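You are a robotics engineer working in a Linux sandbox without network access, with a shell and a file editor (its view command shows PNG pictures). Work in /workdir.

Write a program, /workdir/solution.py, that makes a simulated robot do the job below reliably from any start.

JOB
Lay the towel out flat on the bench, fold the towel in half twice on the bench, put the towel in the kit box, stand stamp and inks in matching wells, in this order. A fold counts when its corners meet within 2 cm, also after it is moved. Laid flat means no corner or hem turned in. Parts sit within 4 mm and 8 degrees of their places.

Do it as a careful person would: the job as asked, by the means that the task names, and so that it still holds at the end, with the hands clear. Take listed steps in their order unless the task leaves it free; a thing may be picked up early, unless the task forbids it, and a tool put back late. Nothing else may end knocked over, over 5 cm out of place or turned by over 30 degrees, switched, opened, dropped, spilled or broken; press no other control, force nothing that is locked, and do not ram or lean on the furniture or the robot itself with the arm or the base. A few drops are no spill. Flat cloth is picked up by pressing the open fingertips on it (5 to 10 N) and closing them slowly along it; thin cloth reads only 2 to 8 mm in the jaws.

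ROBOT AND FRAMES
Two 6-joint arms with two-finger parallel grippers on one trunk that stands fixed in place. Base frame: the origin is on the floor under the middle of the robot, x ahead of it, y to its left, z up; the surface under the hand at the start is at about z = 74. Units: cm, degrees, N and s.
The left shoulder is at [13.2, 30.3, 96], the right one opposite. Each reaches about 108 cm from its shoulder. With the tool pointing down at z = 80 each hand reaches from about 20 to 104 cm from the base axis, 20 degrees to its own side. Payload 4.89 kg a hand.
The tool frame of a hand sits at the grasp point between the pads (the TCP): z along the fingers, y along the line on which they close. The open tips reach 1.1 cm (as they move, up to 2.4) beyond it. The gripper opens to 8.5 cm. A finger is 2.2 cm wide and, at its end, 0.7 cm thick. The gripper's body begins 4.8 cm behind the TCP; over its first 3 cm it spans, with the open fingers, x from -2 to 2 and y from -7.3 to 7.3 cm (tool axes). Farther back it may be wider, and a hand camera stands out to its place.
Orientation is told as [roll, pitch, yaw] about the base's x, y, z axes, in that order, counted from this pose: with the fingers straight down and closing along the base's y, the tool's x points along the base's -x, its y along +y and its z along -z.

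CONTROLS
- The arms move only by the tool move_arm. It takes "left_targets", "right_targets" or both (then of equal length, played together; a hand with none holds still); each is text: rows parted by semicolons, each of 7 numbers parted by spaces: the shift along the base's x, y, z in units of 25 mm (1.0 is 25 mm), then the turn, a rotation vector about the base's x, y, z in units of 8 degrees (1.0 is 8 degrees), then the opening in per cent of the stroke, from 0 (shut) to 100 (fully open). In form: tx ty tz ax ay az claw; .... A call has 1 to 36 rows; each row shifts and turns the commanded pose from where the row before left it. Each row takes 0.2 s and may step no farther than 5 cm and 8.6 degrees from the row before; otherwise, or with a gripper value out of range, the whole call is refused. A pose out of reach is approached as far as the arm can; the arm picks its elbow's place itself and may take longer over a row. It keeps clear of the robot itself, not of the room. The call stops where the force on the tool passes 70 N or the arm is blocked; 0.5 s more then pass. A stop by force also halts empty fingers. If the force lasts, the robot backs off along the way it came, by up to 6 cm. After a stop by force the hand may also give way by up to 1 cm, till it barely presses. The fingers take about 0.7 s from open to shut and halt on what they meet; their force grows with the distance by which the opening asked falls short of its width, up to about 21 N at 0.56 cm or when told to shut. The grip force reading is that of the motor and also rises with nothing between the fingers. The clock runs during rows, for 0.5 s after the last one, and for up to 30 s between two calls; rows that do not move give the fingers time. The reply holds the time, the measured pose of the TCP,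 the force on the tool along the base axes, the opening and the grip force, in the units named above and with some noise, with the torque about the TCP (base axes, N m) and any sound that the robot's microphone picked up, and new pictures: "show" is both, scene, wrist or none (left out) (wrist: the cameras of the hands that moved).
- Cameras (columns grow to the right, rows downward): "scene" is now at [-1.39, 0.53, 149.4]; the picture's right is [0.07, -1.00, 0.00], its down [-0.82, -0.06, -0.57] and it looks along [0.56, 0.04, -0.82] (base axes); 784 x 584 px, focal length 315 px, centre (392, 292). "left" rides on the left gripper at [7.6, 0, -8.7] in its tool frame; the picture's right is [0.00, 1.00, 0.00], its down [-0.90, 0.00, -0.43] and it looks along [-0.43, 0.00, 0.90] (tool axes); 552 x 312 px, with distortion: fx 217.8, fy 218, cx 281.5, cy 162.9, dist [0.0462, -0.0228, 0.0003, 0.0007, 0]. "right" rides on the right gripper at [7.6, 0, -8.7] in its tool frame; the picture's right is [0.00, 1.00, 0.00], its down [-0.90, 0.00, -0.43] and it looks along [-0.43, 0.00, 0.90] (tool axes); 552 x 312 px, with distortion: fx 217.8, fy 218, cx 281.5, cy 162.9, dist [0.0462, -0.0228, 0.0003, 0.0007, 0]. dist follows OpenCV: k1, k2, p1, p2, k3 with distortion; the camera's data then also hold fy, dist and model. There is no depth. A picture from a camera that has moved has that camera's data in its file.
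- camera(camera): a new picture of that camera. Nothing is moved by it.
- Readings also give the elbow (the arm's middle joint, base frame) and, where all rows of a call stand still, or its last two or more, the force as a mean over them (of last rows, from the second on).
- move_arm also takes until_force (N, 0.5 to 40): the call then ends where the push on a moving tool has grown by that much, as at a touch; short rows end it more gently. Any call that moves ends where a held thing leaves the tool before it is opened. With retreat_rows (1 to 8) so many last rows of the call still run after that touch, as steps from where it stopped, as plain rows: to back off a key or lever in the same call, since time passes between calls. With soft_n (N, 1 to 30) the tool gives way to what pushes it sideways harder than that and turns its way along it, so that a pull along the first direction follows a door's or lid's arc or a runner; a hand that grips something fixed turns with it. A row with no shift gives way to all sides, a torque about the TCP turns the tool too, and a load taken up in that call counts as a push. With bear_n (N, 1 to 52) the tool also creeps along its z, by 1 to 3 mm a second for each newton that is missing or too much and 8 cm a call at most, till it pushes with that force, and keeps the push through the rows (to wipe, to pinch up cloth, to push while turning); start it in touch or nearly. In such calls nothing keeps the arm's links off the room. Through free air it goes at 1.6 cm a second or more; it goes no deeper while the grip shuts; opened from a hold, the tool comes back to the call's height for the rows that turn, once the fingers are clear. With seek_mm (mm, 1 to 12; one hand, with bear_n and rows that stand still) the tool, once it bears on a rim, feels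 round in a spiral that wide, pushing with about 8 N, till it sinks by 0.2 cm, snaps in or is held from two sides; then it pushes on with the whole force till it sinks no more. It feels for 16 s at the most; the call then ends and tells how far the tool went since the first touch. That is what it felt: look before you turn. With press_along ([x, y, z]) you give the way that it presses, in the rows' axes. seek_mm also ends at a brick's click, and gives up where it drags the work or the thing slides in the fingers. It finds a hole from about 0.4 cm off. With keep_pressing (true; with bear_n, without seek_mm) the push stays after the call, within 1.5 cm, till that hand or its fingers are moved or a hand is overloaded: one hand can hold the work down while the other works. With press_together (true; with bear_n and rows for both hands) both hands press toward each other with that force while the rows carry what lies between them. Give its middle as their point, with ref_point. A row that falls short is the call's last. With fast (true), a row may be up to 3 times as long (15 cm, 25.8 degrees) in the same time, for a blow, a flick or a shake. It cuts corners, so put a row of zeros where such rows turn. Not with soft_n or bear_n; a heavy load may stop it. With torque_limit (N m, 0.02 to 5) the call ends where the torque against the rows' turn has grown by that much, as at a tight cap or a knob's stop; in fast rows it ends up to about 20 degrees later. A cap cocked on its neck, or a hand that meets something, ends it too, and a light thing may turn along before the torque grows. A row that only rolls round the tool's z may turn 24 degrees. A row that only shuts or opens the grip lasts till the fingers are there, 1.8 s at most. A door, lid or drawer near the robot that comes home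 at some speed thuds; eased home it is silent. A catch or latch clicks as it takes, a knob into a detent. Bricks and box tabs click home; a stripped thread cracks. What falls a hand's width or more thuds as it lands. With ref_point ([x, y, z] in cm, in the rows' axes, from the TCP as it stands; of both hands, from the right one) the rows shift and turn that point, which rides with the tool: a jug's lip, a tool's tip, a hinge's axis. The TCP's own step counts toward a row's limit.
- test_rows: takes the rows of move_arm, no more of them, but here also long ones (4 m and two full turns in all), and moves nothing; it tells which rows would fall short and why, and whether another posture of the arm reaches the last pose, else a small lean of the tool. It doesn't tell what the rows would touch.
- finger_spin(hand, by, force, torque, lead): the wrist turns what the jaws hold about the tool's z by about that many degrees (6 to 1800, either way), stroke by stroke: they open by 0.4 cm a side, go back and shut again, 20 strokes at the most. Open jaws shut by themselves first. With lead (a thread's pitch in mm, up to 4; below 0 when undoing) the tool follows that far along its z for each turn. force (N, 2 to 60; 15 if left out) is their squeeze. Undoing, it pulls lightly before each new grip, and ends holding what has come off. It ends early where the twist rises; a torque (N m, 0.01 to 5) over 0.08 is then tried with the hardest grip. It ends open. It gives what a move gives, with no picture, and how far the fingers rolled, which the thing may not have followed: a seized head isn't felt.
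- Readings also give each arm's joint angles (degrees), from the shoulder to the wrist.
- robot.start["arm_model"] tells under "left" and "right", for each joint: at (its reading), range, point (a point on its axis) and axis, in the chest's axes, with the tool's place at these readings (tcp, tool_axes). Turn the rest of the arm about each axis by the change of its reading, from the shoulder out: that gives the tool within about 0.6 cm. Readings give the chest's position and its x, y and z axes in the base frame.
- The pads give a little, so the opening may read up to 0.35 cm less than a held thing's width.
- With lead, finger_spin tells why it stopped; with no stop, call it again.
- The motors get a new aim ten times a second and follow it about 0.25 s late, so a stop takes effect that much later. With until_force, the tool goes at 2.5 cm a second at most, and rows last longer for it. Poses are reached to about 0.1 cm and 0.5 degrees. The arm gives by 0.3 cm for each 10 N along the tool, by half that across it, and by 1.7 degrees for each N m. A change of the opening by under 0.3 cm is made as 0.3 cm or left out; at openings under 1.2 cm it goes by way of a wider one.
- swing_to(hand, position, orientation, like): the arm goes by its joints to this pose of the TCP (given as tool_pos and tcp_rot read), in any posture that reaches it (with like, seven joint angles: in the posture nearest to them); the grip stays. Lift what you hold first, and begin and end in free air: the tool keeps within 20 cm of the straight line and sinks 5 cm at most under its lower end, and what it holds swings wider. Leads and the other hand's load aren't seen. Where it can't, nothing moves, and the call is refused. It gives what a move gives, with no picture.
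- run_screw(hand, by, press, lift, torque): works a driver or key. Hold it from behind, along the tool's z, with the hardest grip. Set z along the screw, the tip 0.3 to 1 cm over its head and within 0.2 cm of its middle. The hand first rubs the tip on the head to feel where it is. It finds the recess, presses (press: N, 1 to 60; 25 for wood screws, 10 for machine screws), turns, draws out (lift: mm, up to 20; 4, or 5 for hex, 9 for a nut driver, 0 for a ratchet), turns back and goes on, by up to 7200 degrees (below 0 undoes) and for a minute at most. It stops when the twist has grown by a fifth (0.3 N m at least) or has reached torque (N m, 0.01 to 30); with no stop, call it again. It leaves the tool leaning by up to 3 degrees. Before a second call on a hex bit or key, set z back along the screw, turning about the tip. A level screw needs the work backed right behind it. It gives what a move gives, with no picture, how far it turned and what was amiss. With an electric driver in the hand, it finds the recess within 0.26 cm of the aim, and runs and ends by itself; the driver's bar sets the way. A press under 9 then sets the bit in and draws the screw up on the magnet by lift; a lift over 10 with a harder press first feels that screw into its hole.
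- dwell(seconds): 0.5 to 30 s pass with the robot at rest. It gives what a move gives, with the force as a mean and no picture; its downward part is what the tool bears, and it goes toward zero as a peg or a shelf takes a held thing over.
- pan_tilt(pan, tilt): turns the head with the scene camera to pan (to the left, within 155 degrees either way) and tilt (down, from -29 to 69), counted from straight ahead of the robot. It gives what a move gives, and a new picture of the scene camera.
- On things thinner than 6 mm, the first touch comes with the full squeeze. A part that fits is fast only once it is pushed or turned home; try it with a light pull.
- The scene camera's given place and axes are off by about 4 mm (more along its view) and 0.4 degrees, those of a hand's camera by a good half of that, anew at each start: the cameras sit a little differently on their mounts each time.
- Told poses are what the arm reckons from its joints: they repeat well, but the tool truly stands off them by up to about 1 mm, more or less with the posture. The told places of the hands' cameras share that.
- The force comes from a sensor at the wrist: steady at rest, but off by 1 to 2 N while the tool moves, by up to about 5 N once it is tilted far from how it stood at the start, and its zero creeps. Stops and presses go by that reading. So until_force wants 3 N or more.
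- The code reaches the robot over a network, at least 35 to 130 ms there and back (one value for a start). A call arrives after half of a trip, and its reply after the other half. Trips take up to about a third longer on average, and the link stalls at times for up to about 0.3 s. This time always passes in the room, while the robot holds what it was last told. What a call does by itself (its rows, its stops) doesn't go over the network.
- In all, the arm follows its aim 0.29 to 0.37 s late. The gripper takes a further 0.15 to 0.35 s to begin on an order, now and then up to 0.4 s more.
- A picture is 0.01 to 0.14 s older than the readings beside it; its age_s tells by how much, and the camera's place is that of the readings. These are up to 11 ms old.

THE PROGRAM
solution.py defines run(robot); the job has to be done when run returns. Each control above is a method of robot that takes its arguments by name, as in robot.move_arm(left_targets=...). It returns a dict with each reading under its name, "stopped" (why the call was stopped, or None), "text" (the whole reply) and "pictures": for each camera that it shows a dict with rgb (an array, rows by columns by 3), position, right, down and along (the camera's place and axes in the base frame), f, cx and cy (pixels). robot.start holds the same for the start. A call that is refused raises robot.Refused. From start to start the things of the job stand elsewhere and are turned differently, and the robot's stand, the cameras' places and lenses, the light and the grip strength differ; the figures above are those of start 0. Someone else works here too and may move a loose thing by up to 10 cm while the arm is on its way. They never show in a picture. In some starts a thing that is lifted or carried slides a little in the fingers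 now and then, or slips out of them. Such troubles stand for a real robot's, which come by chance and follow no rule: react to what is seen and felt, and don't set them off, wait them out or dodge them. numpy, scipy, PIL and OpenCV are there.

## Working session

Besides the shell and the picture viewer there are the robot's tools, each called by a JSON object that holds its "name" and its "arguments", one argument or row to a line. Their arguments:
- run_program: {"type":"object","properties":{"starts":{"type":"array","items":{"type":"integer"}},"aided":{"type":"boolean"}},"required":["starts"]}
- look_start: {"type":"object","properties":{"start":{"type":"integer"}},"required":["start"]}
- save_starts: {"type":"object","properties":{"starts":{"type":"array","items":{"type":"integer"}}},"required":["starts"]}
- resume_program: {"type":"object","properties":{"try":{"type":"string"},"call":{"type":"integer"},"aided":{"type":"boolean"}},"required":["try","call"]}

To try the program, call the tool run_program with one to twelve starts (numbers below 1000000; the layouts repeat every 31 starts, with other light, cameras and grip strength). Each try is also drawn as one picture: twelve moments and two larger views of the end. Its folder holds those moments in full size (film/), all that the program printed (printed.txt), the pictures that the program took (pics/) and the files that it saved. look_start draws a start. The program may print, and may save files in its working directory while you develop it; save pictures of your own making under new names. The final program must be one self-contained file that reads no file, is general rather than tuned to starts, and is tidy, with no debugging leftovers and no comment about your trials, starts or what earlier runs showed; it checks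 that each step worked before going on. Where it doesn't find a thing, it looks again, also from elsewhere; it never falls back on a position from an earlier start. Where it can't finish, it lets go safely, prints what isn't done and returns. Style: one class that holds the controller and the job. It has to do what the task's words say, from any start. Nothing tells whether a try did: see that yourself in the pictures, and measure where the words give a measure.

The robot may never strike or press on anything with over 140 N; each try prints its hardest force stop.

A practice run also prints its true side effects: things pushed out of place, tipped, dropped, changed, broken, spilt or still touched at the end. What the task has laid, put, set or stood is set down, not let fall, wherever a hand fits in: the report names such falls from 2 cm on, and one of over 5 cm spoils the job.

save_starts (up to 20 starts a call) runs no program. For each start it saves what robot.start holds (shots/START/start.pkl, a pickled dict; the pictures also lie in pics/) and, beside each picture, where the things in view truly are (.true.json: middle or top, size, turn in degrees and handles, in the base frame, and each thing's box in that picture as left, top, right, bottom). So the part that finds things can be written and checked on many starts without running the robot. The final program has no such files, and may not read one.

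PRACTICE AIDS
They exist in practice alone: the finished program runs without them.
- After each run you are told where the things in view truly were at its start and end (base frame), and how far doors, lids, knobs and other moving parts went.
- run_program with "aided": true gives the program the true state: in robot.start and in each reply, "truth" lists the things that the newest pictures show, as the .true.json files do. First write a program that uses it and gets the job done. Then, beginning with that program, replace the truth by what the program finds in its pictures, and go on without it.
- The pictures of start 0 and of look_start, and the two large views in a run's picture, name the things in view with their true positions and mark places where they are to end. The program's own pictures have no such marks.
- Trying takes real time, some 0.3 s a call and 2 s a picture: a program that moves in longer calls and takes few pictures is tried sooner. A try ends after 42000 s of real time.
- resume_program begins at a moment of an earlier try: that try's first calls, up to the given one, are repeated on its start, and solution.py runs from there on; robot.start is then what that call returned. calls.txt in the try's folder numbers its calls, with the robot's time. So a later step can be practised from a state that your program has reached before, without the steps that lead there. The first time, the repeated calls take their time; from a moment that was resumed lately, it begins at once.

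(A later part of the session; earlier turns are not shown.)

```bash
cd /workdir && cat src/60_fold.py src/65_box.py src/57_shove.py
```

```text
    # ------------------------------------------------------------------ folding

    def inspect(self, long, short, tolerance):
        """The outline of the folded towel, which has to be a clean rectangle of this size."""
        shape = self.find_towel(20 + 0.68 * long)
        if min(max(self.misfit(shape, *size)) for size in permutations((long, short))) > tolerance:
            raise RuntimeError("the towel's corners don't meet")
        return shape

    def fold_lengthwise(self, shape):
        """Draw the towel nearer by its near hem, and lay that hem, taut, on the far one."""
        corners = self.corners_of(shape)
        grips, goals = self.plan_pair(corners[NEAR], FAR), corners[FAR]
        if grips is None:
            raise RuntimeError("the towel's corners are out of reach")
        grips = self.take(grips)
        self.carry({hand: [self.shifted(self.pose(hand), 2 * goal.ahead, BENCH_Z + 5.5)]
                    for hand, goal in goals.items()}, step=2.0)
        span = self.tauten(TOWEL_LONG - 1.3, dict.fromkeys(HANDS, 0.5))
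        curled = max(HANDS, key=self.width)
        askew = -SIDE[curled] * max(span - TOWEL_LONG + 2 * INSET, 0) / 2

        def follow(profile):
            left = self.unit(goals["left"].point - goals["right"].point)
            ahead, paths = -self.leftward(left), {}
            for hand, grip in grips.items():
                inset = INSET - 0.3 - 0.6 * (hand == curled)
                place = ((goals["left"].point + goals["right"].point) / 2 - inset * ahead
                         + (askew + SIDE[hand] * span / 2) * left)
                out = self.toward(self.heading(ahead) + SIDE[hand] * FOLD_SLANT)
                yaw = grip.last_yaw + self.wrap(self.heading(out) + 90 - grip.last_yaw, 180)
                last = self.laying_pose(hand, place, BENCH_Z + 1.2, yaw, out)
                if profile is FOLD_FALL and self.clearance(place) < 3:
                    raise RuntimeError("the towel has come too near the box")
                paths[hand] = [self.at(place - (1 - share) * (TOWEL_SHORT - 2 * INSET) * ahead, BENCH_Z + height,
                                       yaw if share > 0.6 else yaw + (1 - share) * (grip.pose[3] - yaw),
                                       last[4:6] * (share > 0.6)) for share, height in profile]
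            self.carry(paths, step=2.0)

        hem = np.linspace(*(corner.point for corner in corners[NEAR].values()), 12)
        drag = 15 + np.clip(min(shape.centre[0] - 78, self.elbow_room(hem).min() - 1), 0, 7)
        end = np.linspace(0, PAD_SHORT, 5)[:, None] * -self.site.ahead + goals["right"].point - drag * self.site.ahead
        dodge = np.clip(3 - self.clearance(end).min(), 0, 3)
        for goal in goals.values():
            goal.point = goal.point - drag * self.site.ahead + dodge * self.site.left
        for profile in (FOLD_RISE + FOLD_TOP, FOLD_TOP):
            follow(profile)
            for hand, goal in goals.items():
                goal.point = self.sight(goal, [self.picture(hand)])
        follow(FOLD_FALL)
        self.release_corners(grips["left"].tip.hem, self.site.ahead)
        self.towel_near = np.mean([goal.point - PAD_SHORT / 2 * goal.ahead for goal in goals.values()], axis=0)
        self.iron(goals.values())

    def sight(self, corner, pictures):
        """Where the two edges of a corner meet, now that the towel has been drawn along."""
        shape = self.silhouette(pictures, corner.point, 13, 0.07)
        tip, axes = self.same_tip(shape, corner, 7.0).point, np.array([corner.aside, corner.ahead])
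        local = (shape.outline[~shape.cut] - tip) @ axes.T
        for axis, (beyond, along) in zip(axes, (local.T, local.T[::-1])):
            edge = beyond[(abs(beyond) < 2.2) & (abs(along + 4.5) < 2.2)]
            tip = tip + np.median(np.append(edge, 0.0)) * axis
        return tip

    def fold_crosswise(self, tolerance):
        """Fold the strip end over end.  Gives the heading of the new crease from the middle.

        Both layers are taken by their faces, for which the end has to jut over the bench's edge.
        """
        for _ in range(4):
            shape = self.inspect(TOWEL_LONG, PAD_SHORT, tolerance)
            placing = self.placing(shape, self.heading(self.bench.left))
            picture = self.find_brink(self.clasp_place(placing))
            if self.bench.brink - self.clasp_place(placing) @ self.bench.left < 12:
                break
            self.shove(self.plan_tow(placing))
        else:
            raise RuntimeError("the towel could not be drawn to the edge of the bench")
        clasp = self.jut_out(self.silhouette(shape.pictures + [picture], shape.centre, 40, 0.1) or shape)
        self.clasp_end(clasp)
        self.turn_over(clasp)
        return self.heading(clasp.out)

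    def clasp_place(self, placing):
        """The point on the strip's end where the fingers are to take it."""
        out = self.toward(placing[2])
        return placing[:2] + PAD_LONG * out + (CLASP_WING - PAD_SHORT / 2) * self.leftward(out)

    def plan_tow(self, placing):
        """A shove that tows the strip by its end to a place near the edge where it can be clasped."""
        def towed(track):
            axle, route = track[0] - TOW_BAR * self.toward(placing[2]), []
            for point in track:
                way = self.unit(point - axle)
                axle = point - TOW_BAR * way
                route.append([*point - TOW_POINT * way, self.heading(way)])
            return np.array(route)[::3]

        def cost(route):
            return (self.grazing(route, TOWEL_LONG) + abs(route[-1, 2] - self.heading(left))
                    + 0.1 * abs(np.diff(route[:, 2])).sum())

        left, back = self.bench.left, self.bench.back
        start, options = placing[:2] + TOW_POINT * self.toward(placing[2]), []
        way = (self.bench.brink - 5.0 - PAD_LONG + TOW_POINT - start @ left) * left
        for veer in np.linspace(-0.45, 0.1, 12) * np.linalg.norm(way):
            route = min((towed(start + np.outer(np.linspace(0, 1, 37), way)
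                               + np.outer(np.interp(range(37), bends, (0, veer)), back))
                         for bends in combinations(range(0, 37, 6), 2)), key=cost)
            out = self.toward(route[-1, 2])
            clasp = self.plan_clasp(self.clasp_place(route[-1]) + 2 * back, out, TOWEL_LONG)
            if clasp:
                options.append((cost(route) + clasp.cost, route))
        for _, route in sorted(options, key=lambda option: option[0]):
            plan = self.plan_shove(route, (TOW_POINT,))
            if plan:
                return plan
        raise RuntimeError("the towel can't be towed to the edge of the bench")

    def plan_clasp(self, end, out, length):
        """How the left hand can take a strip's end, once that is drawn out over the edge; or None."""
        clasps = [SimpleNamespace(out=out, yaw=self.heading(out) + turn, lean=lean, tilt=tilt, last_tilt=last,
                                  cost=(lean - tilt + 1.5 * last) / 3) for lean, tilt, last, turn
                  in product((0, 12, 22, 30, 37), (65, 52), (-45, -35, -22), (-90, 90))]
        for clasp in sorted(clasps, key=lambda clasp: clasp.cost):
            beyond = 0.6 + 1.1 * (np.sin(np.radians(clasp.lean)) + abs(out @ self.bench.back))
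            clasp.point = end + (self.bench.brink + beyond - end @ self.bench.left) / (out @ self.bench.left) * out
            goal = clasp.point - (length - 2 * CLASP_DEPTH) * out
            poses = [self.under_end(clasp, 4.0, -3.2), self.under_end(clasp, 0, -3.2),
                     *self.turning_path(clasp, goal), self.tilted(clasp, goal - 5 * out, 2.4, clasp.last_tilt)]
            if len(self.manageable("left", poses, 1.6)) == len(poses):
                return clasp
        return None

    def tilted(self, clasp, point, height, tilt):
        """A pose of the clasping hand, its fingers tilted along the strip toward the far end."""
        upright = self.at(point, BENCH_Z + height, clasp.yaw, -clasp.lean * self.leftward(clasp.out))
        tilting = self.turn_of(self.at(point, 0.0, 0.0, -tilt * clasp.out))
        return self.pose_of(upright[:3], tilting * self.turn_of(upright))

    def under_end(self, clasp, outward, height, opening=CLASP_OPENING):
        """The pose that has the lower fingertip so far out from where it clasps, and so high."""
        pose = self.tilted(clasp, clasp.point + outward * clasp.out, height, clasp.tilt)
        level, up = self.toward(clasp.tilt)
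        pose[:3] += opening / 2 * np.append(-level * clasp.out, up) + self.shortening(opening) * self.fingers_of(pose)
        return pose

    def turning_path(self, clasp, goal):
        """Three poses up with the cloth hanging plumb, then down round the crease with it taut."""
        half, middle, out = self.gap(clasp.point, goal) / 2, (clasp.point + goal) / 2, clasp.out
        stops = [(clasp.point - 0.6 * out, 3.0, 0.8 * clasp.tilt),
                 (clasp.point - 3.5 * out, 6.5, 0.5 * clasp.tilt), (middle, half + 1.4, 0)]
        for angle in (25, 45, 62, 76, 90):
            up, on = self.toward(angle)
            stops.append((middle - on * half * out, 1.9 + up * (half - self.slack), min(angle / 60, 1) * clasp.last_tilt))
        return [self.tilted(clasp, *stop) for stop in stops]

    def jut_out(self, shape):
        """Draw the strip straight on until its end juts over the bench's edge.  Gives the clasp."""
        placing, corners = self.placing(shape, self.heading(self.bench.left)), self.corners_of(shape)[FAR]
        out, lifted, lying = self.toward(placing[2]), corners["left"], corners["right"]
        end = lifted.point - CLASP_WING * lifted.ahead
        clasp = self.plan_clasp(end, out, self.gap(lifted.point, lying.point))
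        way = clasp.point + CLASP_DEPTH * out - end if clasp else None
        plan = clasp and self.plan_shove(np.array([placing, self.shifted(placing, way)]), (TOW_POINT,))
        if not plan:
            raise RuntimeError("the end of the folded towel is out of reach")
        self.shove(plan)
        clasp.corner = self.changed(lying, point=lying.point + way)
        clasp.inset = (lifted.point + way - clasp.point) @ out * out + CLASP_WING * self.leftward(out)
        return clasp

    def clasp_end(self, clasp):
        """Bring one finger up under the jutting end, and shut the other down on it."""
        self.travel({"left": self.under_end(clasp, 4.0, -3.2)}, opening=CLASP_OPENING)
        for outward in (0.0, 0.5, 1.0):
            if self.move({"left": [self.under_end(clasp, outward, height) for height in (-3.2, 0.2)]},
                         step=0.5, ease=1, until_force=5):
                break
        else:
            raise RuntimeError("the edge of the bench is in the finger's way")
        widths = np.linspace(CLASP_OPENING, 0.0, 9)
        rows = self.rows_along("left", np.array([self.under_end(clasp, 0, 0, width) for width in widths]))
        rows[:, 6] = 100 * widths[1:] / STROKE
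        self.send({"left": rows})
        self.set_jaws(["left"], 0.0)

    def turn_over(self, clasp):
        """Lift the clasped end, see where the other end lies, and lay the one on the other."""
        corner, path = clasp.corner, self.turning_path(clasp, clasp.corner.point + clasp.inset)
        self.make_way("left", path)
        self.carry({"left": path[:3]}, step=2.0)
        point = self.sight(corner, [self.picture("left")])
        self.carry({"left": self.turning_path(clasp, point + clasp.inset)[3:]}, step=2.0)
        self.release({"left": -clasp.out}, draw=5.5)
        self.towel_near = point + PAD_LONG / 2 * clasp.out - PAD_SHORT / 2 * corner.ahead

    # ------------------------------------------------------------------ into the box

    def box_towel(self, heading, tolerance):
        """Slide the towel behind the box, then lift it by its crease into the bay."""
        bites = CREASE_BITES
        self.find_box()
        self.mark_obstacles()
        for _ in range(8):
            placing = self.placing(self.inspect(PAD_LONG, PAD_SHORT, tolerance), heading)
            ready, heading = self.ready_placing(placing[2]), placing[2]
            entry = self.plan_entry(placing, bites[0])
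            if entry is None or self.gap(placing, ready) > 2.5 or abs(heading - ready[2]) > 7:
                plan = self.plan_shove(self.route(placing, ready), (0, 4, 7.5))
                if plan is None:
                    break
                self.shove(plan)
                self.towel_near, heading = plan.last[:2], plan.last[2]
            elif self.take_crease(entry):
                self.draw_in(entry, tolerance)
                return
            else:
                bites = np.roll(bites, -1)
        raise RuntimeError("the towel could not be brought to the box")

    def ready_placing(self, heading):
        """Where the towel has to lie, crease toward the box, for a hand to draw it in."""
        away = self.box.along * np.sign(self.box.along @ self.bench.back)
        heading += self.wrap(self.heading(-away) - heading)
        for gap, aside in product((7.5, 8.5, 6.5, 5.0, 3.5), (0, -2, 2, -4, 4)):
            middle = self.box.bay + (BOX_HALF + gap + PAD_LONG / 2) * away + aside * self.box.across
            if all(self.plan_entry(np.append(middle + error * away, heading), CREASE_BITES[0])
                   for error in (0.5, -0.5)):
                return np.append(middle, heading)
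        raise RuntimeError("no hand reaches behind the box")

    def plan_entry(self, placing, bite):
        """A grip on the crease, with the pose in which that is laid in the bay; or None."""
        out = self.toward(placing[2])
        inward = self.box.along * np.sign(self.box.along @ out)
        middle = placing[:2] + (PAD_LONG - bite + 0.8) / 2 * out
        goal, entries = self.box.bay + (PAD_LONG / 2 - bite) * inward, []
        for hand, roll in product(HANDS, self.roll_over(4 * LAYER, bite + 0.8) + np.array([0, 5, 10])):
            for pose in self.stances(hand, middle, out, roll, bite + 0.8):
                for slope in (20, 10, 0, -10):
                    yaw = pose[3] + self.wrap(self.heading(inward) - placing[2])
                    last = self.at(goal, TRAY_Z + 1.5, yaw, pose[4:6] - slope * inward)
                    if len(self.manageable(hand, [self.raised(pose, 2), last], 1.6)) == 2:
                        entries.append(SimpleNamespace(hand=hand, pose=pose, out=out, bite=bite, last=last,
                                                       inward=inward, cost=3 * np.hypot(*pose[4:6]) - slope))
        return min(entries, key=lambda entry: entry.cost, default=None)

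    def route(self, start, goal):
        """Placings that lead the folded towel to a goal, round whatever stands in between."""
        def cost(route):
            span = np.min([np.linalg.norm(route[:, :2] + 7 * self.toward(route[:, 2]).T - arm.base[:2], axis=1)
                           for arm in self.arms.values()], axis=0)
            way = np.linalg.norm(np.diff(route, axis=0) * [1, 1, 0.2], axis=1).sum()
            return self.grazing(route, PAD_LONG) + max(span.max(), 90) + 0.2 * way

        vias = [(start + goal) / 2 + [x, y, share * (goal[2] - start[2])] for x, y, share
                in product(range(-6, 31, 3), range(-24, 25, 6), (0, -0.5, -0.25, 0.25, 0.5))]
        return min((np.vstack([np.linspace(start, via, 7), np.linspace(via, goal, 7)[1:]])
                    for via in vias), key=cost)

    def take_crease(self, entry):
        """Pinch the crease.  If the jaws get no firm hold, smooth it out again and give False."""
        self.pinch({entry.hand: entry}, 4 * LAYER)
        if self.width(entry.hand) > FIRM:
            return True
        self.lift([entry.hand], -3.5, step=0.4, ease=1, until_force=3.5)
        self.stroke({entry.hand: entry.out}, 7.0, 4, (0, 8, 5))
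        self.lift([entry.hand], 9)
        return False

    def draw_in(self, entry, tolerance):
        """Let the towel hang, brush its tail over the wall, lay it in the bay, and see that it is in."""
        hand, start = entry.hand, self.pose(entry.hand)
        wall, drop = self.box.bay - BOX_HALF * entry.inward, PAD_LONG - entry.bite
        path = [self.at(wall - 3 * entry.inward, BENCH_Z + drop + 3, start[3], start[4:6]),
                self.at(wall + 4 * entry.inward, BENCH_Z + drop, entry.last[3], start[4:6]),
                self.shifted(entry.last, -3 * entry.inward, BENCH_Z + 6), entry.last]
        self.make_way(hand, path)
        self.carry({hand: path}, step=1.5, ease=3)
        self.release({hand: entry.inward}, draw=1.4)
        self.towel_near = self.box.bay
        self.find_box()
        shape = self.inspect(PAD_LONG, PAD_SHORT, tolerance + 1.5)
        if self.depth_in_bay(shape.outline).min() < -1.0:
            raise RuntimeError("the towel hangs over the wall of the box")

    # ------------------------------------------------------------------ shoving cloth about

    def placing(self, shape, heading):
        """Middle (x, y) and heading of the folded towel, which heads roughly this way."""
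        corners = self.box_round(shape).corners
        sides = np.roll(corners, -1, axis=0) - corners
        turns = [self.wrap(self.heading(way) - heading) for way in sides - np.roll(sides, 2, axis=0)]
        return np.append(corners.mean(axis=0), heading + min(turns, key=abs))

    def grazing(self, route, length):
        """How badly the folded towel comes too near to other things, or an edge, along a route."""
        ahead = self.toward(route[:, 2])
        rim = route[:, None, :2] + RIM * [length, PAD_SHORT] @ np.stack([ahead.T, self.leftward(ahead).T], axis=1)
        return 5 * np.maximum(3 - self.elbow_room(rim).min(axis=1), 0).sum()

    def plan_shove(self, route, leads, opening=8.0):
        """The hand and poses that follow most of a route, bearing on one spot of the cloth; or None.

        That spot lies ahead of the placings by one of the `leads`.
        """
        best, most, half = None, -np.inf, opening / 2 + 0.4
        for lean, lead, turn, hand in product((0, 15, -15, 27, -27, 38, -38), leads, range(0, 360, 30), HANDS):
            stagger = half * abs(np.sin(np.radians(turn))) * (lead > 0)
            strain = abs(lean) / 14 + (lead + stagger) / 10
            if len(route) - strain <= most or lead + stagger > max(leads) + 2.3:
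                continue
            poses = []
            for *middle, heading in route:
                spot, facing = middle + lead * self.toward(heading), self.toward(heading + turn)
                if self.elbow_room(spot + np.outer((-half, half), self.leftward(facing))).min() < 2.2:
                    break
                poses.append(self.at(spot, BENCH_Z + 0.5, heading + turn, lean * facing))
            poses = self.manageable(hand, poses, opening)
            if len(poses) > 1 and len(poses) - strain > most:
                best = SimpleNamespace(hand=hand, poses=poses, opening=opening, last=route[len(poses) - 1])
                most = len(poses) - strain
        return best

    def shove(self, plan):
        """Press two spread fingertips on the cloth and slide it over the bench."""
        hand, poses = plan.hand, plan.poses
        self.make_way(hand, poses)
        self.touch_down({hand: self.raised(poses[0], -1.5)}, {hand: plan.opening})
        self.send({hand: [[0, 0, 0, 0, 0, 0, 100 * plan.opening / STROKE]] * 2}, bear_n=5, press_along=[0, 0, -1])
        self.move({hand: [self.shifted(pose, z=self.pose(hand)[2]) for pose in poses[1:]]},
                  step=1.8, bear_n=5, press_along=[0, 0, -1])
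        self.lift([hand], 9)
        self.towel_near = self.towel_near + self.pose(hand)[:2] - poses[0][:2]
```

```bash
cd /workdir && cat src/50_towel_hold.py src/55_smooth.py
```

```text
    # ------------------------------------------------------------------ handling cloth

    def plan_grips(self, tips, bite=BITES[0], held=None):
        """The best way to pinch a tip with each of these hands, beside those `held`; or None."""
        options = {hand: list(self.grips_on(hand, tip, bite)) for hand, tip in tips.items()}
        options.update({hand: [grip] for hand, grip in (held or {}).items()})
        return self.cheapest(options, bite + 0.8)

    def grips_on(self, hand, tip, bite):
        """The ways to pinch a tip that leave the wrist free to turn it as far as planned.

        One finger stands on the cloth and the other sweeps the tip toward it.
        """
        now, hem = self.pose(hand)[3], tip.hem
        for swing in (0, 15, -15, 30, -30, 42, -42):
            out = self.toward(self.heading(tip.out) + swing)
            across, turns, slant = self.leftward(out), np.zeros(2), 0.0
            if hem:
                slant = np.clip(np.degrees(np.arcsin(SIDE[hand] * out @ hem.left)), 0, 60)
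                turns += hem.turn + self.wrap(self.heading(hem.out) - self.heading(out))
                turns[1] += hem.way * SIDE[hand] * slant
            inset = 2.2 * np.sin(np.radians(swing)) * min(abs(swing) / 45, 1)
            middle = tip.point + inset * across - (bite - 0.8) / 2 * out
            for pose in self.stances(hand, middle, out, 2.0, bite + 0.8):
                twist = abs(self.posture(hand, pose).twist + turns).max()
                if twist < WRIST_RANGE:
                    cost = (abs(swing) / 30 + (np.hypot(*pose[4:6]) / 30) ** 2 + twist / 600
                            + abs(pose[3] - now) / 900)
                    yield SimpleNamespace(pose=pose, out=out, bite=bite, cost=cost, tip=tip, slant=slant,
                                          hung_yaw=pose[3] + turns[0], last_yaw=pose[3] + turns[1])

    def was_laid(self, tip):
        return any(self.gap(tip.point, place) < 6.5 for place in self.laid)

    def stances(self, hand, middle, out, roll, opening, ways=(1,)):
        """The poses that set both fingertips on the bench round a point, one further `out`.

        They lean across the jaws, away from the arm's base (way 1) or toward it (way -1).
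        """
        feet = middle + np.outer((-1, 0, 1), (opening / 2 + 0.4) * out)
        if self.footing(feet) < 1.7:
            return
        outward = self.leftward(out)
        outward *= np.sign(outward @ (middle - self.arms[hand].base[:2]))
        for yaw, way in product(self.heading(out) + np.array([-90, 90]), ways):
            lean, across = 0 if way > 0 else 7, way * outward
            while lean < MAX_LEAN:
                heel = min(lean / 12, 1.0) * across
                pose = self.at(middle + heel, BENCH_Z, yaw, lean * across - roll * out)
                easy = self.comfortable(hand, self.shifted(pose, z=BENCH_Z + 2))
                if easy and self.headroom(pose, opening) > 0.5:
                    yield self.unwound(hand, pose)
                lean += 7 if easy or way < 0 or not lean else 2

    def close_up(self, grips):
        """For each hand, a closer look at the tip that it is about to pinch."""
        poses = {hand: self.viewpoint(hand, grip.tip.point - grip.tip.out, 22, [grip.pose[3]])
                 for hand, grip in grips.items()}
        self.travel(poses, over=BENCH_Z + 8, opening=STROKE)
        return {hand: self.same_tip(self.silhouette([self.picture(hand)], grip.tip.point, 13, 0.07),
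                                    grip.tip) for hand, grip in grips.items()}

    def same_tip(self, shape, tip, within=4.0):
        """A tip seen before, moved to where a closer view shows it."""
        tips = [other for other in (self.tips_of(shape) if shape else [])
                if self.gap(other.point, tip.point) < within and other.out @ tip.out > 0.2]
        if not tips:
            raise RuntimeError("the towel is not where it was")
        same = min(tips, key=lambda other: other.blunt + self.gap(other.point, tip.point) / 3)
        return self.changed(tip, point=same.point, out=tip.out if same.out @ tip.out > 0.85 else same.out)

    def pinch(self, grips, thickness=0.0):
        """Press the open fingertips on the cloth and shut them, the inner one staying in place."""
        self.touch_down({hand: grip.pose for hand, grip in grips.items()},
                        {hand: grip.bite + 0.8 for hand, grip in grips.items()})
        force, rows = (10, 10) if thickness else (8, 7)
        self.stroke({hand: grip.out for hand, grip in grips.items()}, 0.0, force, (4, rows, 3),
                    thickness)
        self.lift(grips, 1.5, step=1.0)

    def touch_down(self, poses, openings):
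        """Bring the hands over these poses and lower each until its fingertips rest there."""
        self.opening.update(openings)
        self.travel({hand: self.shifted(pose, z=BENCH_Z + 2.8) for hand, pose in poses.items()},
                    over=BENCH_Z + 9)
        for hand, pose in poses.items():
            self.move({hand: [self.shifted(pose, z=BENCH_Z - 1.2)]}, step=0.4, ease=1, until_force=3.5)

    def stroke(self, ways, opening, force, timing, thickness=0.0):
        """Bear on the cloth and move the jaws, one finger staying put and one going its way.

        `timing` counts the rows before, during and after the jaws' motion.
        """
        before, during, after = timing
        rows = {}
        for hand, way in ways.items():
            widths = np.linspace(self.opening[hand], opening, during + 1)
            widths = np.pad(widths, (before, after), "edge")
            shifts = widths / 2 - 0.005 * (-1) ** np.arange(len(widths))
            sinking = self.shortening(np.maximum(widths, widths[0]))
            changes = np.column_stack([np.outer(shifts, way), -sinking, 0 * widths,
                                       -np.outer(self.roll_over(thickness, widths), way)])
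            rows[hand] = self.rows_along(hand, self.pose(hand) + changes - changes[0])
            rows[hand][:, 6] = 100 * widths[1:] / STROKE
            self.opening[hand] = opening
        self.send(rows, bear_n=force)

    @staticmethod
    def roll_over(step, opening):
        """The roll that sets the outer fingertip lower than the inner one by this step."""
        return np.minimum(np.degrees(step / (opening + 0.7)), 16 * abs(step))

    @staticmethod
    def shortening(opening):
        """How far the fingertips draw back as the jaws open."""
        return 1.3 * (np.maximum(opening, 0) / STROKE) ** 2.5

    def lift(self, hands, by, **options):
        return self.move({hand: [self.raised(self.pose(hand), by)] for hand in hands}, **options)

    def holding(self):
        return [hand for hand in HANDS if self.opening[hand] == 0 and self.width(hand) > 0.06]

    def carry(self, paths, **options):
        """A move with cloth in the hands, which must still be there afterwards."""
        self.go(paths, **options)
        if set(paths) - set(self.holding()):
            raise RuntimeError("the towel slipped from a hand")

    def laying_pose(self, hand, point, z, yaw, out):
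        """A pose for setting an edge down with the fingers sloping along the cloth."""
        other = OTHER[hand]
        beside = self.parked(other)
        if other in self.holding():
            beside = self.shifted(self.risen(other, z), point - self.pose(hand)[:2], z)
        for slope in (35, 28, 20, 10, 0):
            pose = self.leaned(hand, self.at(point, z, yaw, -slope * out))
            if (not self.posture(hand, pose).cramped
                    and not self.overhang(hand, self.shifted(pose, 2.5 * out))
                    and self.room_between({hand: pose, other: beside}) > ARM_GAP
                    and min(self.headroom(self.shifted(pose, by), 1.6) for by in (0, 2 * out)) > 0.7):
                break
        return pose

    def release(self, outs, draw=3.5):
        """Open the hands and draw them out from under the cloth."""
        self.set_jaws(outs, 1.6)
        poses = {hand: self.pose(hand) for hand in outs}
        self.move({hand: [self.shifted(pose, (draw - 1) * outs[hand], pose[2] + 0.5),
                          self.shifted(pose, draw * outs[hand], pose[2] + 3),
                          self.at(pose[:2] + draw * outs[hand], BENCH_Z + 8, pose[3])]
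                   for hand, pose in poses.items()}, step=2.5)
        self.shake_off(outs)

    def release_corners(self, hem, ahead):
        """Let go of two laid corners; one whose tip is doubled under is left standing."""
        outs = {hand: self.toward(self.pose(hand)[3] + 90) for hand in HANDS}
        outs = {hand: hem.way * np.sign(out @ ahead) * out for hand, out in outs.items()}
        self.laid = [self.pose(hand)[:2] + 2 * outs[hand] for hand in HANDS]
        tucked = [hand for hand in HANDS if self.width(hand) > DOUBLED and hem.way == hem.side]
        if tucked:
            self.move({hand: [self.at(self.pose(hand)[:2] + 0.7 * outs[hand], BENCH_Z + 0.5,
                                      self.pose(hand)[3])] for hand in tucked})
        self.release({hand: out * (hand not in tucked) for hand, out in outs.items()})

    def shake_off(self, hands):
        """Open wide before rising, so that no cloth stays draped on a finger."""
        self.set_jaws(hands, STROKE)
        self.lift(hands, 5)

    def put_down(self):
        """Lower whatever cloth is held onto a free part of the bench and take the hands away."""
        hands = self.holding()
        if len(hands) == 2 and self.pose("right")[2] > BENCH_Z + 20:
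            self.set_jaws([hands.pop()], STROKE)
        paths = {hand: [self.shifted(self.pose(hand), z=BENCH_Z + 3)] for hand in hands}
        if len(hands) == 1 and self.pose(hands[0])[2] > BENCH_Z + 20:
            pose, points = self.pose(hands[0]), self.bench.grid.points[..., :2]
            cost = np.linalg.norm(points - pose[:2], axis=2)
            cost += 9 * np.maximum(14 - np.minimum(self.bench.clear, self.bench.inside), 0)
            for hand in {"left", *hands}:
                cost += 9 * np.maximum(np.linalg.norm(points - self.arms[hand].base[:2], axis=2) - 90, 0)
            above = self.at(points.reshape(-1, 2)[cost.argmin()], BENCH_Z + 50, pose[3])
            paths = {hands[0]: [above, self.shifted(above, z=BENCH_Z + 4)]}
            self.towel_near = above[:2]
            self.make_way(hands[0], paths[hands[0]])
        if hands:
            self.move(paths, step=3.0, ease=6)
        self.set_jaws(HANDS, 3.0)
        self.move({hand: [self.risen(hand, BENCH_Z + 8)] for hand in HANDS})
        self.shake_off(HANDS)

    # ------------------------------------------------------------------ laying the towel flat

    def lay_flat(self):
        """Work on the towel until its outline is the whole rectangle, and give that outline.

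        What is folded on top is scooped outward; what is tucked under comes on top when the
        towel is turned over.
        """
        areas, tolerance = [], 1.1
        for _ in range(30):
            try:
                shape = self.find_towel()
                if self.lies_open(shape):
                    shape, flat = self.smooth_out(shape, tolerance)
                    if flat:
                        return shape
                    tolerance = min(tolerance + 0.1, 1.4)
                areas.append(shape.area)
                stuck = len(areas) > 4 and max(areas[-4:]) < 1.03 * max(areas[:-4])
                pairs = [] if stuck and shape.area < 0.9 * TOWEL_AREA else self.likely_pairs(shape)
                if (pairs and pairs[0].doubt < 3 and not self.best_pair(pairs[:1])
                        and any(self.tug(shape, tip) for tip in pairs[0].ends)):
                    continue
                grips = self.best_pair(pairs)
                if grips:
                    self.spread(grips)
                else:
                    areas = []
                    self.draw_out(shape)
            except RuntimeError:
                self.put_down()
        raise RuntimeError("the towel would not lie flat")

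    def lies_open(self, shape):
        sides, corners = self.misfit(shape, TOWEL_SHORT, TOWEL_LONG)
        return sides < 3.6 and corners < 4.2

    def draw_out(self, shape):
        """Take the likeliest corner in the left hand and trail the towel out from it."""
        def cost(grip):
            return (grip.tip.angle / 30 + 0.3 * grip.cost + 2 * self.misses_at(grip.tip)
                    - self.gap(grip.tip.point, shape.centre) / 8)

        grips = [grip for tip in self.tips_of(shape) if self.clearance(tip.point) > 1.5
                 for grip in self.grips_on("left", tip, BITES[0])]
        if grips:
            self.take({"left": min(grips, key=cost)}, (3.4, 4.2, 5.4))
            self.trail()
        else:
            self.fetch(shape)

    def fetch(self, shape):
        """Take the towel by its middle and set it down where its corners can be got at."""
        grips = [SimpleNamespace(hand=hand, pose=pose, out=out, bite=6.0)
                 for hand in HANDS for out in self.toward(np.arange(0, 180, 30)).T
                 for pose in self.stances(hand, shape.centre, out, 0.0, 6.8)]
        grip = min(grips, key=lambda grip: np.hypot(*grip.pose[4:6]) + abs(grip.pose[3]) / 30, default=None)
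        if grip is None:
            raise RuntimeError("the towel is out of reach")
        self.pinch({grip.hand: grip})
        self.lift([grip.hand], 45, step=3.0)
        self.put_down()

    def misses_at(self, tip):
        return sum(self.gap(tip.point, point) < 3 for point in self.misses)

    def take(self, grips, bites=BITES):
        """Look closely and pinch, again where a hand gets no firm hold.  Gives the grips made."""
        held = {}
        for bite in bites:
            self.misses += [grip.tip.point for hand, grip in grips.items() if hand not in held]
            tips = self.close_up({hand: grip for hand, grip in grips.items() if hand not in held})
            grips = self.plan_grips(tips, bite, held) or self.plan_grips(
                {hand: self.changed(tip, point=tip.point - tip.out) for hand, tip in tips.items()}, bite, held)
            if grips is None:
                self.misses += 3 * [tip.point for tip in tips.values()]
                break
            self.pinch({hand: grips[hand] for hand in tips})
            held = {hand: grip for hand, grip in grips.items() if self.width(hand) > FIRM}
            if len(held) == len(grips):
                self.misses = []
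                return grips
            self.release({hand: grip.out for hand, grip in grips.items() if hand not in held})
        raise RuntimeError("a corner could not be pinched")

    def trail(self):
        """Let the towel hang from the left hand, then lay it in a line toward the right one."""
        def merit(line):
            spans = {hand: np.linalg.norm(line - arm.base[:2], axis=1)
                     for hand, arm in self.arms.items()}
            room = np.minimum(self.clearance(line), self.on_bench(line) + 1) - TRAIL_WIDTHS
< truncated lines 284-304 >
... """Grips on the two ends of what may be a hem, to lay it near or far; or None."""
        left = self.unit(tips["left"].point - tips["right"].point)
        ahead = -self.leftward(left)
        side = FAR if (tips["left"].out + tips["right"].out) @ ahead > 0 else NEAR
        hem = SimpleNamespace(left=left, out=side * ahead, side=side, way=way,
                              turn=self.wrap(self.heading(self.site.left) - self.heading(left)))
        return self.plan_grips({hand: self.changed(tip, hem=hem) for hand, tip in tips.items()})

    def doubt(self, shape, first, second):
        """How unlikely two tips are to be the ends of a long hem or, less useful, of a diagonal."""
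        span, share = self.gap(first.point, second.point), shape.area / TOWEL_AREA
        beside = (shape.outline - first.point) @ self.leftward(self.unit(second.point - first.point))
        as_hem = (max(TOWEL_LONG - 4 - span, 3 * (span - TOWEL_LONG - 0.5), 0) / 4
                  + max(min(beside.max(), -beside.min()) - 3, 0) / (16 if share > 0.5 else 6)
                  + 1.6 * (0.7 - self.runs_with_weave(shape, first.point, second.point))
                  + 2 * (share < 0.33))
        as_diagonal = 1.7 + 2 * (share > 0.5) + max(TOWEL_DIAGONAL - 7 - span, 0) / 4
        return min(as_hem, as_diagonal) + sum(0.8 * tip.blunt + 0.2 * self.misses_at(tip)
                                              for tip in (first, second))

    def likely_pairs(self, shape):
        """Pairs of tips to spread the towel by, the most promising first; rather not those just laid."""
        pairs, wide_open = [], shape.area > 0.65 * TOWEL_AREA
        for ends in combinations([tip for tip in self.tips_of(shape) if tip.angle < 147], 2):
            first, second = (tip.point for tip in ends)
            if (self.gap(first, second) > TOWEL_SHORT + 3
                    or wide_open and abs((first - second) @ self.site.left) > TOWEL_SHORT - 2):
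                nearness = (shape.centre - (first + second) / 2) @ self.site.ahead
                doubt = self.doubt(shape, *ends) + wide_open * nearness / 20
                pairs.append(SimpleNamespace(ends=ends, doubt=doubt + 1.5 * all(map(self.was_laid, ends))))
        return sorted(pairs, key=lambda pair: pair.doubt)

    def best_pair(self, pairs):
        """Grips on the most promising pair of tips that the hands can take; or None."""
        best, least = None, 4.5
        for pair in pairs:
            for left, right in permutations(pair.ends):
                if pair.doubt > least or self.unit(left.point - right.point) @ self.site.left < -0.2:
                    continue
                grips = self.plan_pair({"left": left, "right": right}, NEAR)
                if grips:
                    cost = pair.doubt + 0.1 * sum(grip.cost for grip in grips.values())
                    if cost < least:
                        best, least = grips, cost
        return best

    def tug(self, shape, tip):
        """Draw a tip toward the site if no hand has room or reach for it.  True if that was done."""
        reach = min(self.gap(tip.point, arm.base) for arm in self.arms.values())
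        if (self.elbow_room(tip.point + tip.out) > 3 and reach < 95) or self.misses_at(tip) > 1:
            return False
        self.misses.append(tip.point)
        way = self.unit(self.site.centre - tip.point)
        for depth, share in product((13, 9), (0.0, 0.5, 1.0)):
            spot = tip.point + depth * self.unit((1 - share) * way - share * tip.out)
            if cv2.pointPolygonTest(np.float32(shape.outline), tuple(spot), True) > 3:
                plan = self.plan_shove(np.array([[*spot + step * way, 0.0] for step in (0, 3, 6)]), (0,), 3.0)
                if plan:
                    self.shove(plan)
                    return True
        return False

    def tauten(self, most, shares):
        """Draw the hands apart until the cloth pulls.  Gives the span at which it is just taut."""
        across = (self.pose("left") - self.pose("right"))[:2]
        extra = most * self.unit(across) - across
        self.move({hand: [self.shifted(self.pose(hand), SIDE[hand] * share * extra)]
                   for hand, share in shares.items()},
                  step=0.4 * max(shares.values()) ** 1.5, ease=1, until_force=3)
        return self.gap(*map(self.pose, HANDS)) - 1.2

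    def spread(self, grips):
        """Hang the towel from two corners, pull it taut, and lay it on the site."""
        grips = self.take(grips)
        hem, starts = grips["left"].tip.hem, {hand: self.pose(hand) for hand in HANDS}
        span = self.gap(*starts.values()) - 1.5
        aside, paths = min(span - TOWEL_LONG + 5, 0) / 2, {}
        for hand, grip in grips.items():
            hung = self.at(self.on_site(0, aside + SIDE[hand] * span / 2), BENCH_Z, grip.hung_yaw)
            paths[hand] = self.arc(starts[hand], hung, ((0.2, 20), (1, TOWEL_SHORT + 4)))
        self.carry(paths, step=3.5, ease=6)
        span = self.tauten(TOWEL_DIAGONAL, {"left": 1.0, "right": 0.0})
        if self.holding() == ["left"] or (span < TOWEL_SHORT and len(self.holding()) == 2):
            self.set_jaws(["right"], STROKE)
            self.trail()
            return
        berth = self.berth(grips, span)
        self.fling(grips, span, berth)
        for hand, grip in grips.items():
            places = berth.middle + SIDE[hand] * np.outer(np.arange(span / 2, 12, -0.5), berth.left)
            out = -self.toward(self.heading(berth.ahead) - SIDE[hand] * grip.slant)
            place = next((place for place in places if self.elbow_room(place + 3 * out) > 2.6), places[-1])
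            last = self.laying_pose(hand, place, BENCH_Z + 1.0, grip.last_yaw + berth.turn, out)
            paths[hand] = self.arc(self.pose(hand), last, ((0.89, 3.0), (1, 1.0)))
        self.carry(paths, step=2.5, ease=3)
        self.release_corners(hem, berth.ahead)
        self.towel_near = self.site.centre

    def berth(self, grips, span):
        """Where to lay the line between the hands: a hem on the site, a diagonal where it has room."""
        def placed(drop, turn=0, ahead=0, left=0):
            angle = self.site.angle + turn
            return SimpleNamespace(middle=self.on_site(ahead, left) + (PAD_SHORT - drop) * self.toward(angle),
                                   ahead=self.toward(angle), left=self.toward(angle + 90), turn=turn, drop=drop)

        def trouble(berth):
            margins = []
            for hand, grip in grips.items():
                tips = berth.middle + [SIDE[hand] * (span / 2 + 2.5) * berth.left,
                                       SIDE[hand] * 9 * berth.left + berth.drop * berth.ahead]
                twist = self.posture(hand, self.at(tips[0], BENCH_Z, 0.0)).twist + grip.last_yaw + berth.turn
                margins += [*self.elbow_room(tips) - 4, (WRIST_RANGE - abs(twist)) / 2,
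                            *0.6 * (102 - np.linalg.norm(tips - self.arms[hand].base[:2], axis=1))]
            return np.exp(-0.6 * np.array(margins)).sum() + abs(berth.turn) / 60

        if span < TOWEL_LONG:
            return placed(TOWEL_SHORT - 2.2)
        return min((placed(TOWEL_AREA / TOWEL_DIAGONAL, *change)
                    for change in product(range(-28, 15, 7), range(-6, 10, 3), range(-6, 10, 3))), key=trouble)

    def fling(self, grips, span, berth):
        """Swing the hanging towel out and back down, so that its free hem lands trailing."""
        reach = min(berth.drop + 6.5, self.bench.depth - 8 - berth.middle @ self.bench.back)
        paths = {}
        for hand, grip in grips.items():
            place = berth.middle + reach * berth.ahead + SIDE[hand] * (span - 0.6) / 2 * berth.left
            farthest = self.allowed(hand, self.at(place, BENCH_Z + berth.drop + 4.3, grip.hung_yaw + berth.turn))
            paths[hand] = [self.raised(self.shifted(farthest, ahead * berth.ahead), up) for ahead, up in FLING]
        self.carry({hand: path[:1] for hand, path in paths.items()}, step=3.0, ease=5)
        self.play({hand: self.pose(hand) + path[1:] - path[0] for hand, path in paths.items()},
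                  [1] * (len(FLING) - 1), fast=True)


    # ------------------------------------------------------------------ smoothing

    def smooth_out(self, shape, tolerance):
        """Sweep out turned edges while that helps.  Gives the outline, and whether it is flat."""
        if not self.well_placed(shape) and self.slide(shape):
            shape = self.find_towel()
        totals = [np.inf, np.inf]
        while True:
            shape = self.scan(shape)
            if not self.lies_open(shape):
                return shape, False
            flaws = [flaw for flaw in self.flaws_of(shape) if flaw.size > 0.9]
            flat = all(flaw.size < tolerance for flaw in flaws)
            totals.append(sum(flaw.size for flaw in flaws))
            if not flaws or totals[-1] > 0.8 * totals[-2 if flat else -3]:
                return shape, flat
            self.iron(flaws)

    def well_placed(self, shape):
        """Whether an open towel lies clear on the bench, with room for the hands at its corners."""
        room = min(self.clearance(shape.outline).min(), self.on_bench(shape.outline).min() - 1)
        return self.gap(shape.centre, self.site.centre) < 1.5 or (
            room > 1.0 and all(self.plan_pair(pair, -side) for side, pair in self.corners_of(shape).items()))

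    def flaws_of(self, shape):
        """Where an open towel's corners and sides should end, which way, and how much they lack."""
        box = self.box_round(shape)
        lacks = np.maximum(np.tile([TOWEL_SHORT, TOWEL_LONG], 2) - box.sides - 0.6, 0)
        for i, (corner, size) in enumerate(zip(box.corners, box.missing)):
            along = self.unit(box.corners[i - 3] - corner)
            out = -self.leftward(along)
            crease = shape.outline[np.linalg.norm(shape.outline - corner, axis=1) < 1.1 * size + 0.1]
            yield SimpleNamespace(point=corner, size=size,
                                  out=self.unit(corner - crease.mean(axis=0) + 0.3 * (out - along)))
            way, notch = ((shape.outline - corner) @ np.column_stack([along, -out])).T
            lack = np.interp(way, [0, box.sides[i]], [lacks[i - 1], lacks[i - 3]])
            ends = np.linspace(5, box.sides[i] - 5, 3 + i % 2)
            for first, last in zip(ends, ends[1:]):
                own = (way > first) & (way < last) & (notch < 12)
                worst = np.argmax(np.where(own, notch - 0.05 * abs(way - (first + last) / 2), -np.inf))
                yield SimpleNamespace(point=corner + way[worst] * along + lack[worst] * out, out=out,
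                                      size=0.85 * (notch[worst] + lack[worst]))

    def pressings(self, hand, points):
        """The ways for the shut fingertips to go from point to point on the bench without turning."""
        now, heading = self.pose(hand)[3], self.heading(points[1] - points[0])
        lean = 1.05 * max((self.leaned(hand, self.at(point, BENCH_Z + 2, 0.0))[4:6] for point in points),
                          key=np.linalg.norm)
        for turn in (-90, 90, 0, 180):
            pose = self.unwound(hand, self.at(points[0], BENCH_Z, heading + turn, lean))
            pose[2] += abs(self.turn_of(pose).as_matrix()[2, :2]) @ FINGERTIP_HALVES
            last = self.shifted(pose, points[1] - points[0])
            if all(self.comfortable(hand, end, 0.4) and self.headroom(end, 0.0) > 0.6
                   for end in (pose, last)):
                yield SimpleNamespace(pose=pose, last=last,
                                      cost=(turn % 180 == 0) + abs(pose[3] - now) / 300)

    def iron(self, flaws):
        """Share flaws out between the hands, and work on two at a time where there is room."""
        queues = {hand: [] for hand in HANDS}
        for flaw in flaws:
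            leftish = (flaw.point - self.site.centre) @ self.site.left > 0
            for hand in HANDS if leftish else HANDS[::-1]:
                stands = list(self.ironing_stands(hand, flaw))
                if stands:
                    queues[hand].append(stands)
                    break
        while any(queues.values()):
            options = {hand: queue[0] for hand, queue in queues.items() if queue}
            stands = self.cheapest(options, STROKE) or self.cheapest(dict([options.popitem()]), STROKE)
            self.iron_at(stands)
            for hand in stands:
                queues[hand].pop(0)

    def ironing_stands(self, hand, flaw):
        """The poses in which a hand's wide open fingers straddle a turned edge."""
        crease, behind = flaw.point - flaw.size * flaw.out, max(3.7 - flaw.size, flaw.size - 1.2)
        for swing in (0, 20, -20, 38, -38):
            out = self.toward(self.heading(flaw.out) + swing)
            for pose in self.stances(hand, crease - behind * out, out, 0.0, 6.0):
                cost = abs(swing) + np.hypot(*pose[4:6]) + abs(pose[3] - self.pose(hand)[3]) / 30
                yield SimpleNamespace(pose=pose, out=out, cost=cost, flaw=flaw)

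    def iron_at(self, stands):
        """Pin the cloth with one finger, and sweep it outward with the other."""
        roll = self.roll_over(-HOVER, 1.2)
        self.touch_down({hand: stand.pose - [*3.0 * stand.out, 0, 0, *roll * stand.out]
                         for hand, stand in stands.items()}, dict.fromkeys(stands, 1.2))
        self.stroke({hand: stand.out for hand, stand in stands.items()}, 7.2, 5, (1, 8, 4), -HOVER)
        self.lift(stands, 7, step=1.5, opening=STROKE)

    def slide(self, shape):
        """Press on both ends of the open towel and slide it onto the site.  False if it can't."""
        corners = self.box_round(shape).corners
        middle, left = corners.mean(axis=0), self.unit([1, 1, -1, -1] @ corners)
        leading = np.sign((self.site.centre - middle) @ self.site.ahead)
        for lead, half in product((9 * leading, 0, -9 * leading), (18, 13)):
            places = {hand: [middle - lead * self.leftward(left) + SIDE[hand] * half * left,
                             self.on_site(lead, SIDE[hand] * half)] for hand in HANDS}
            stands = self.cheapest({hand: list(self.pressings(hand, places[hand])) for hand in HANDS}, 0.0)
            if stands:
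                self.travel({hand: self.raised(stand.pose, 0.9) for hand, stand in stands.items()},
                            over=BENCH_Z + 8, opening=0.0)
                self.play({hand: self.pose(hand) + np.outer([0, 1, 1], stand.last - stand.pose)
                           for hand, stand in stands.items()}, [4, 13, 1], bear_n=4, press_along=[0, 0, -1])
                self.lift(HANDS, 7)
                self.laid = [self.on_site(*np.array([-self.leftward(left), left]) @ (place - middle))
                             for place in self.laid]
                self.towel_near = self.site.centre
                return True
        return False
```

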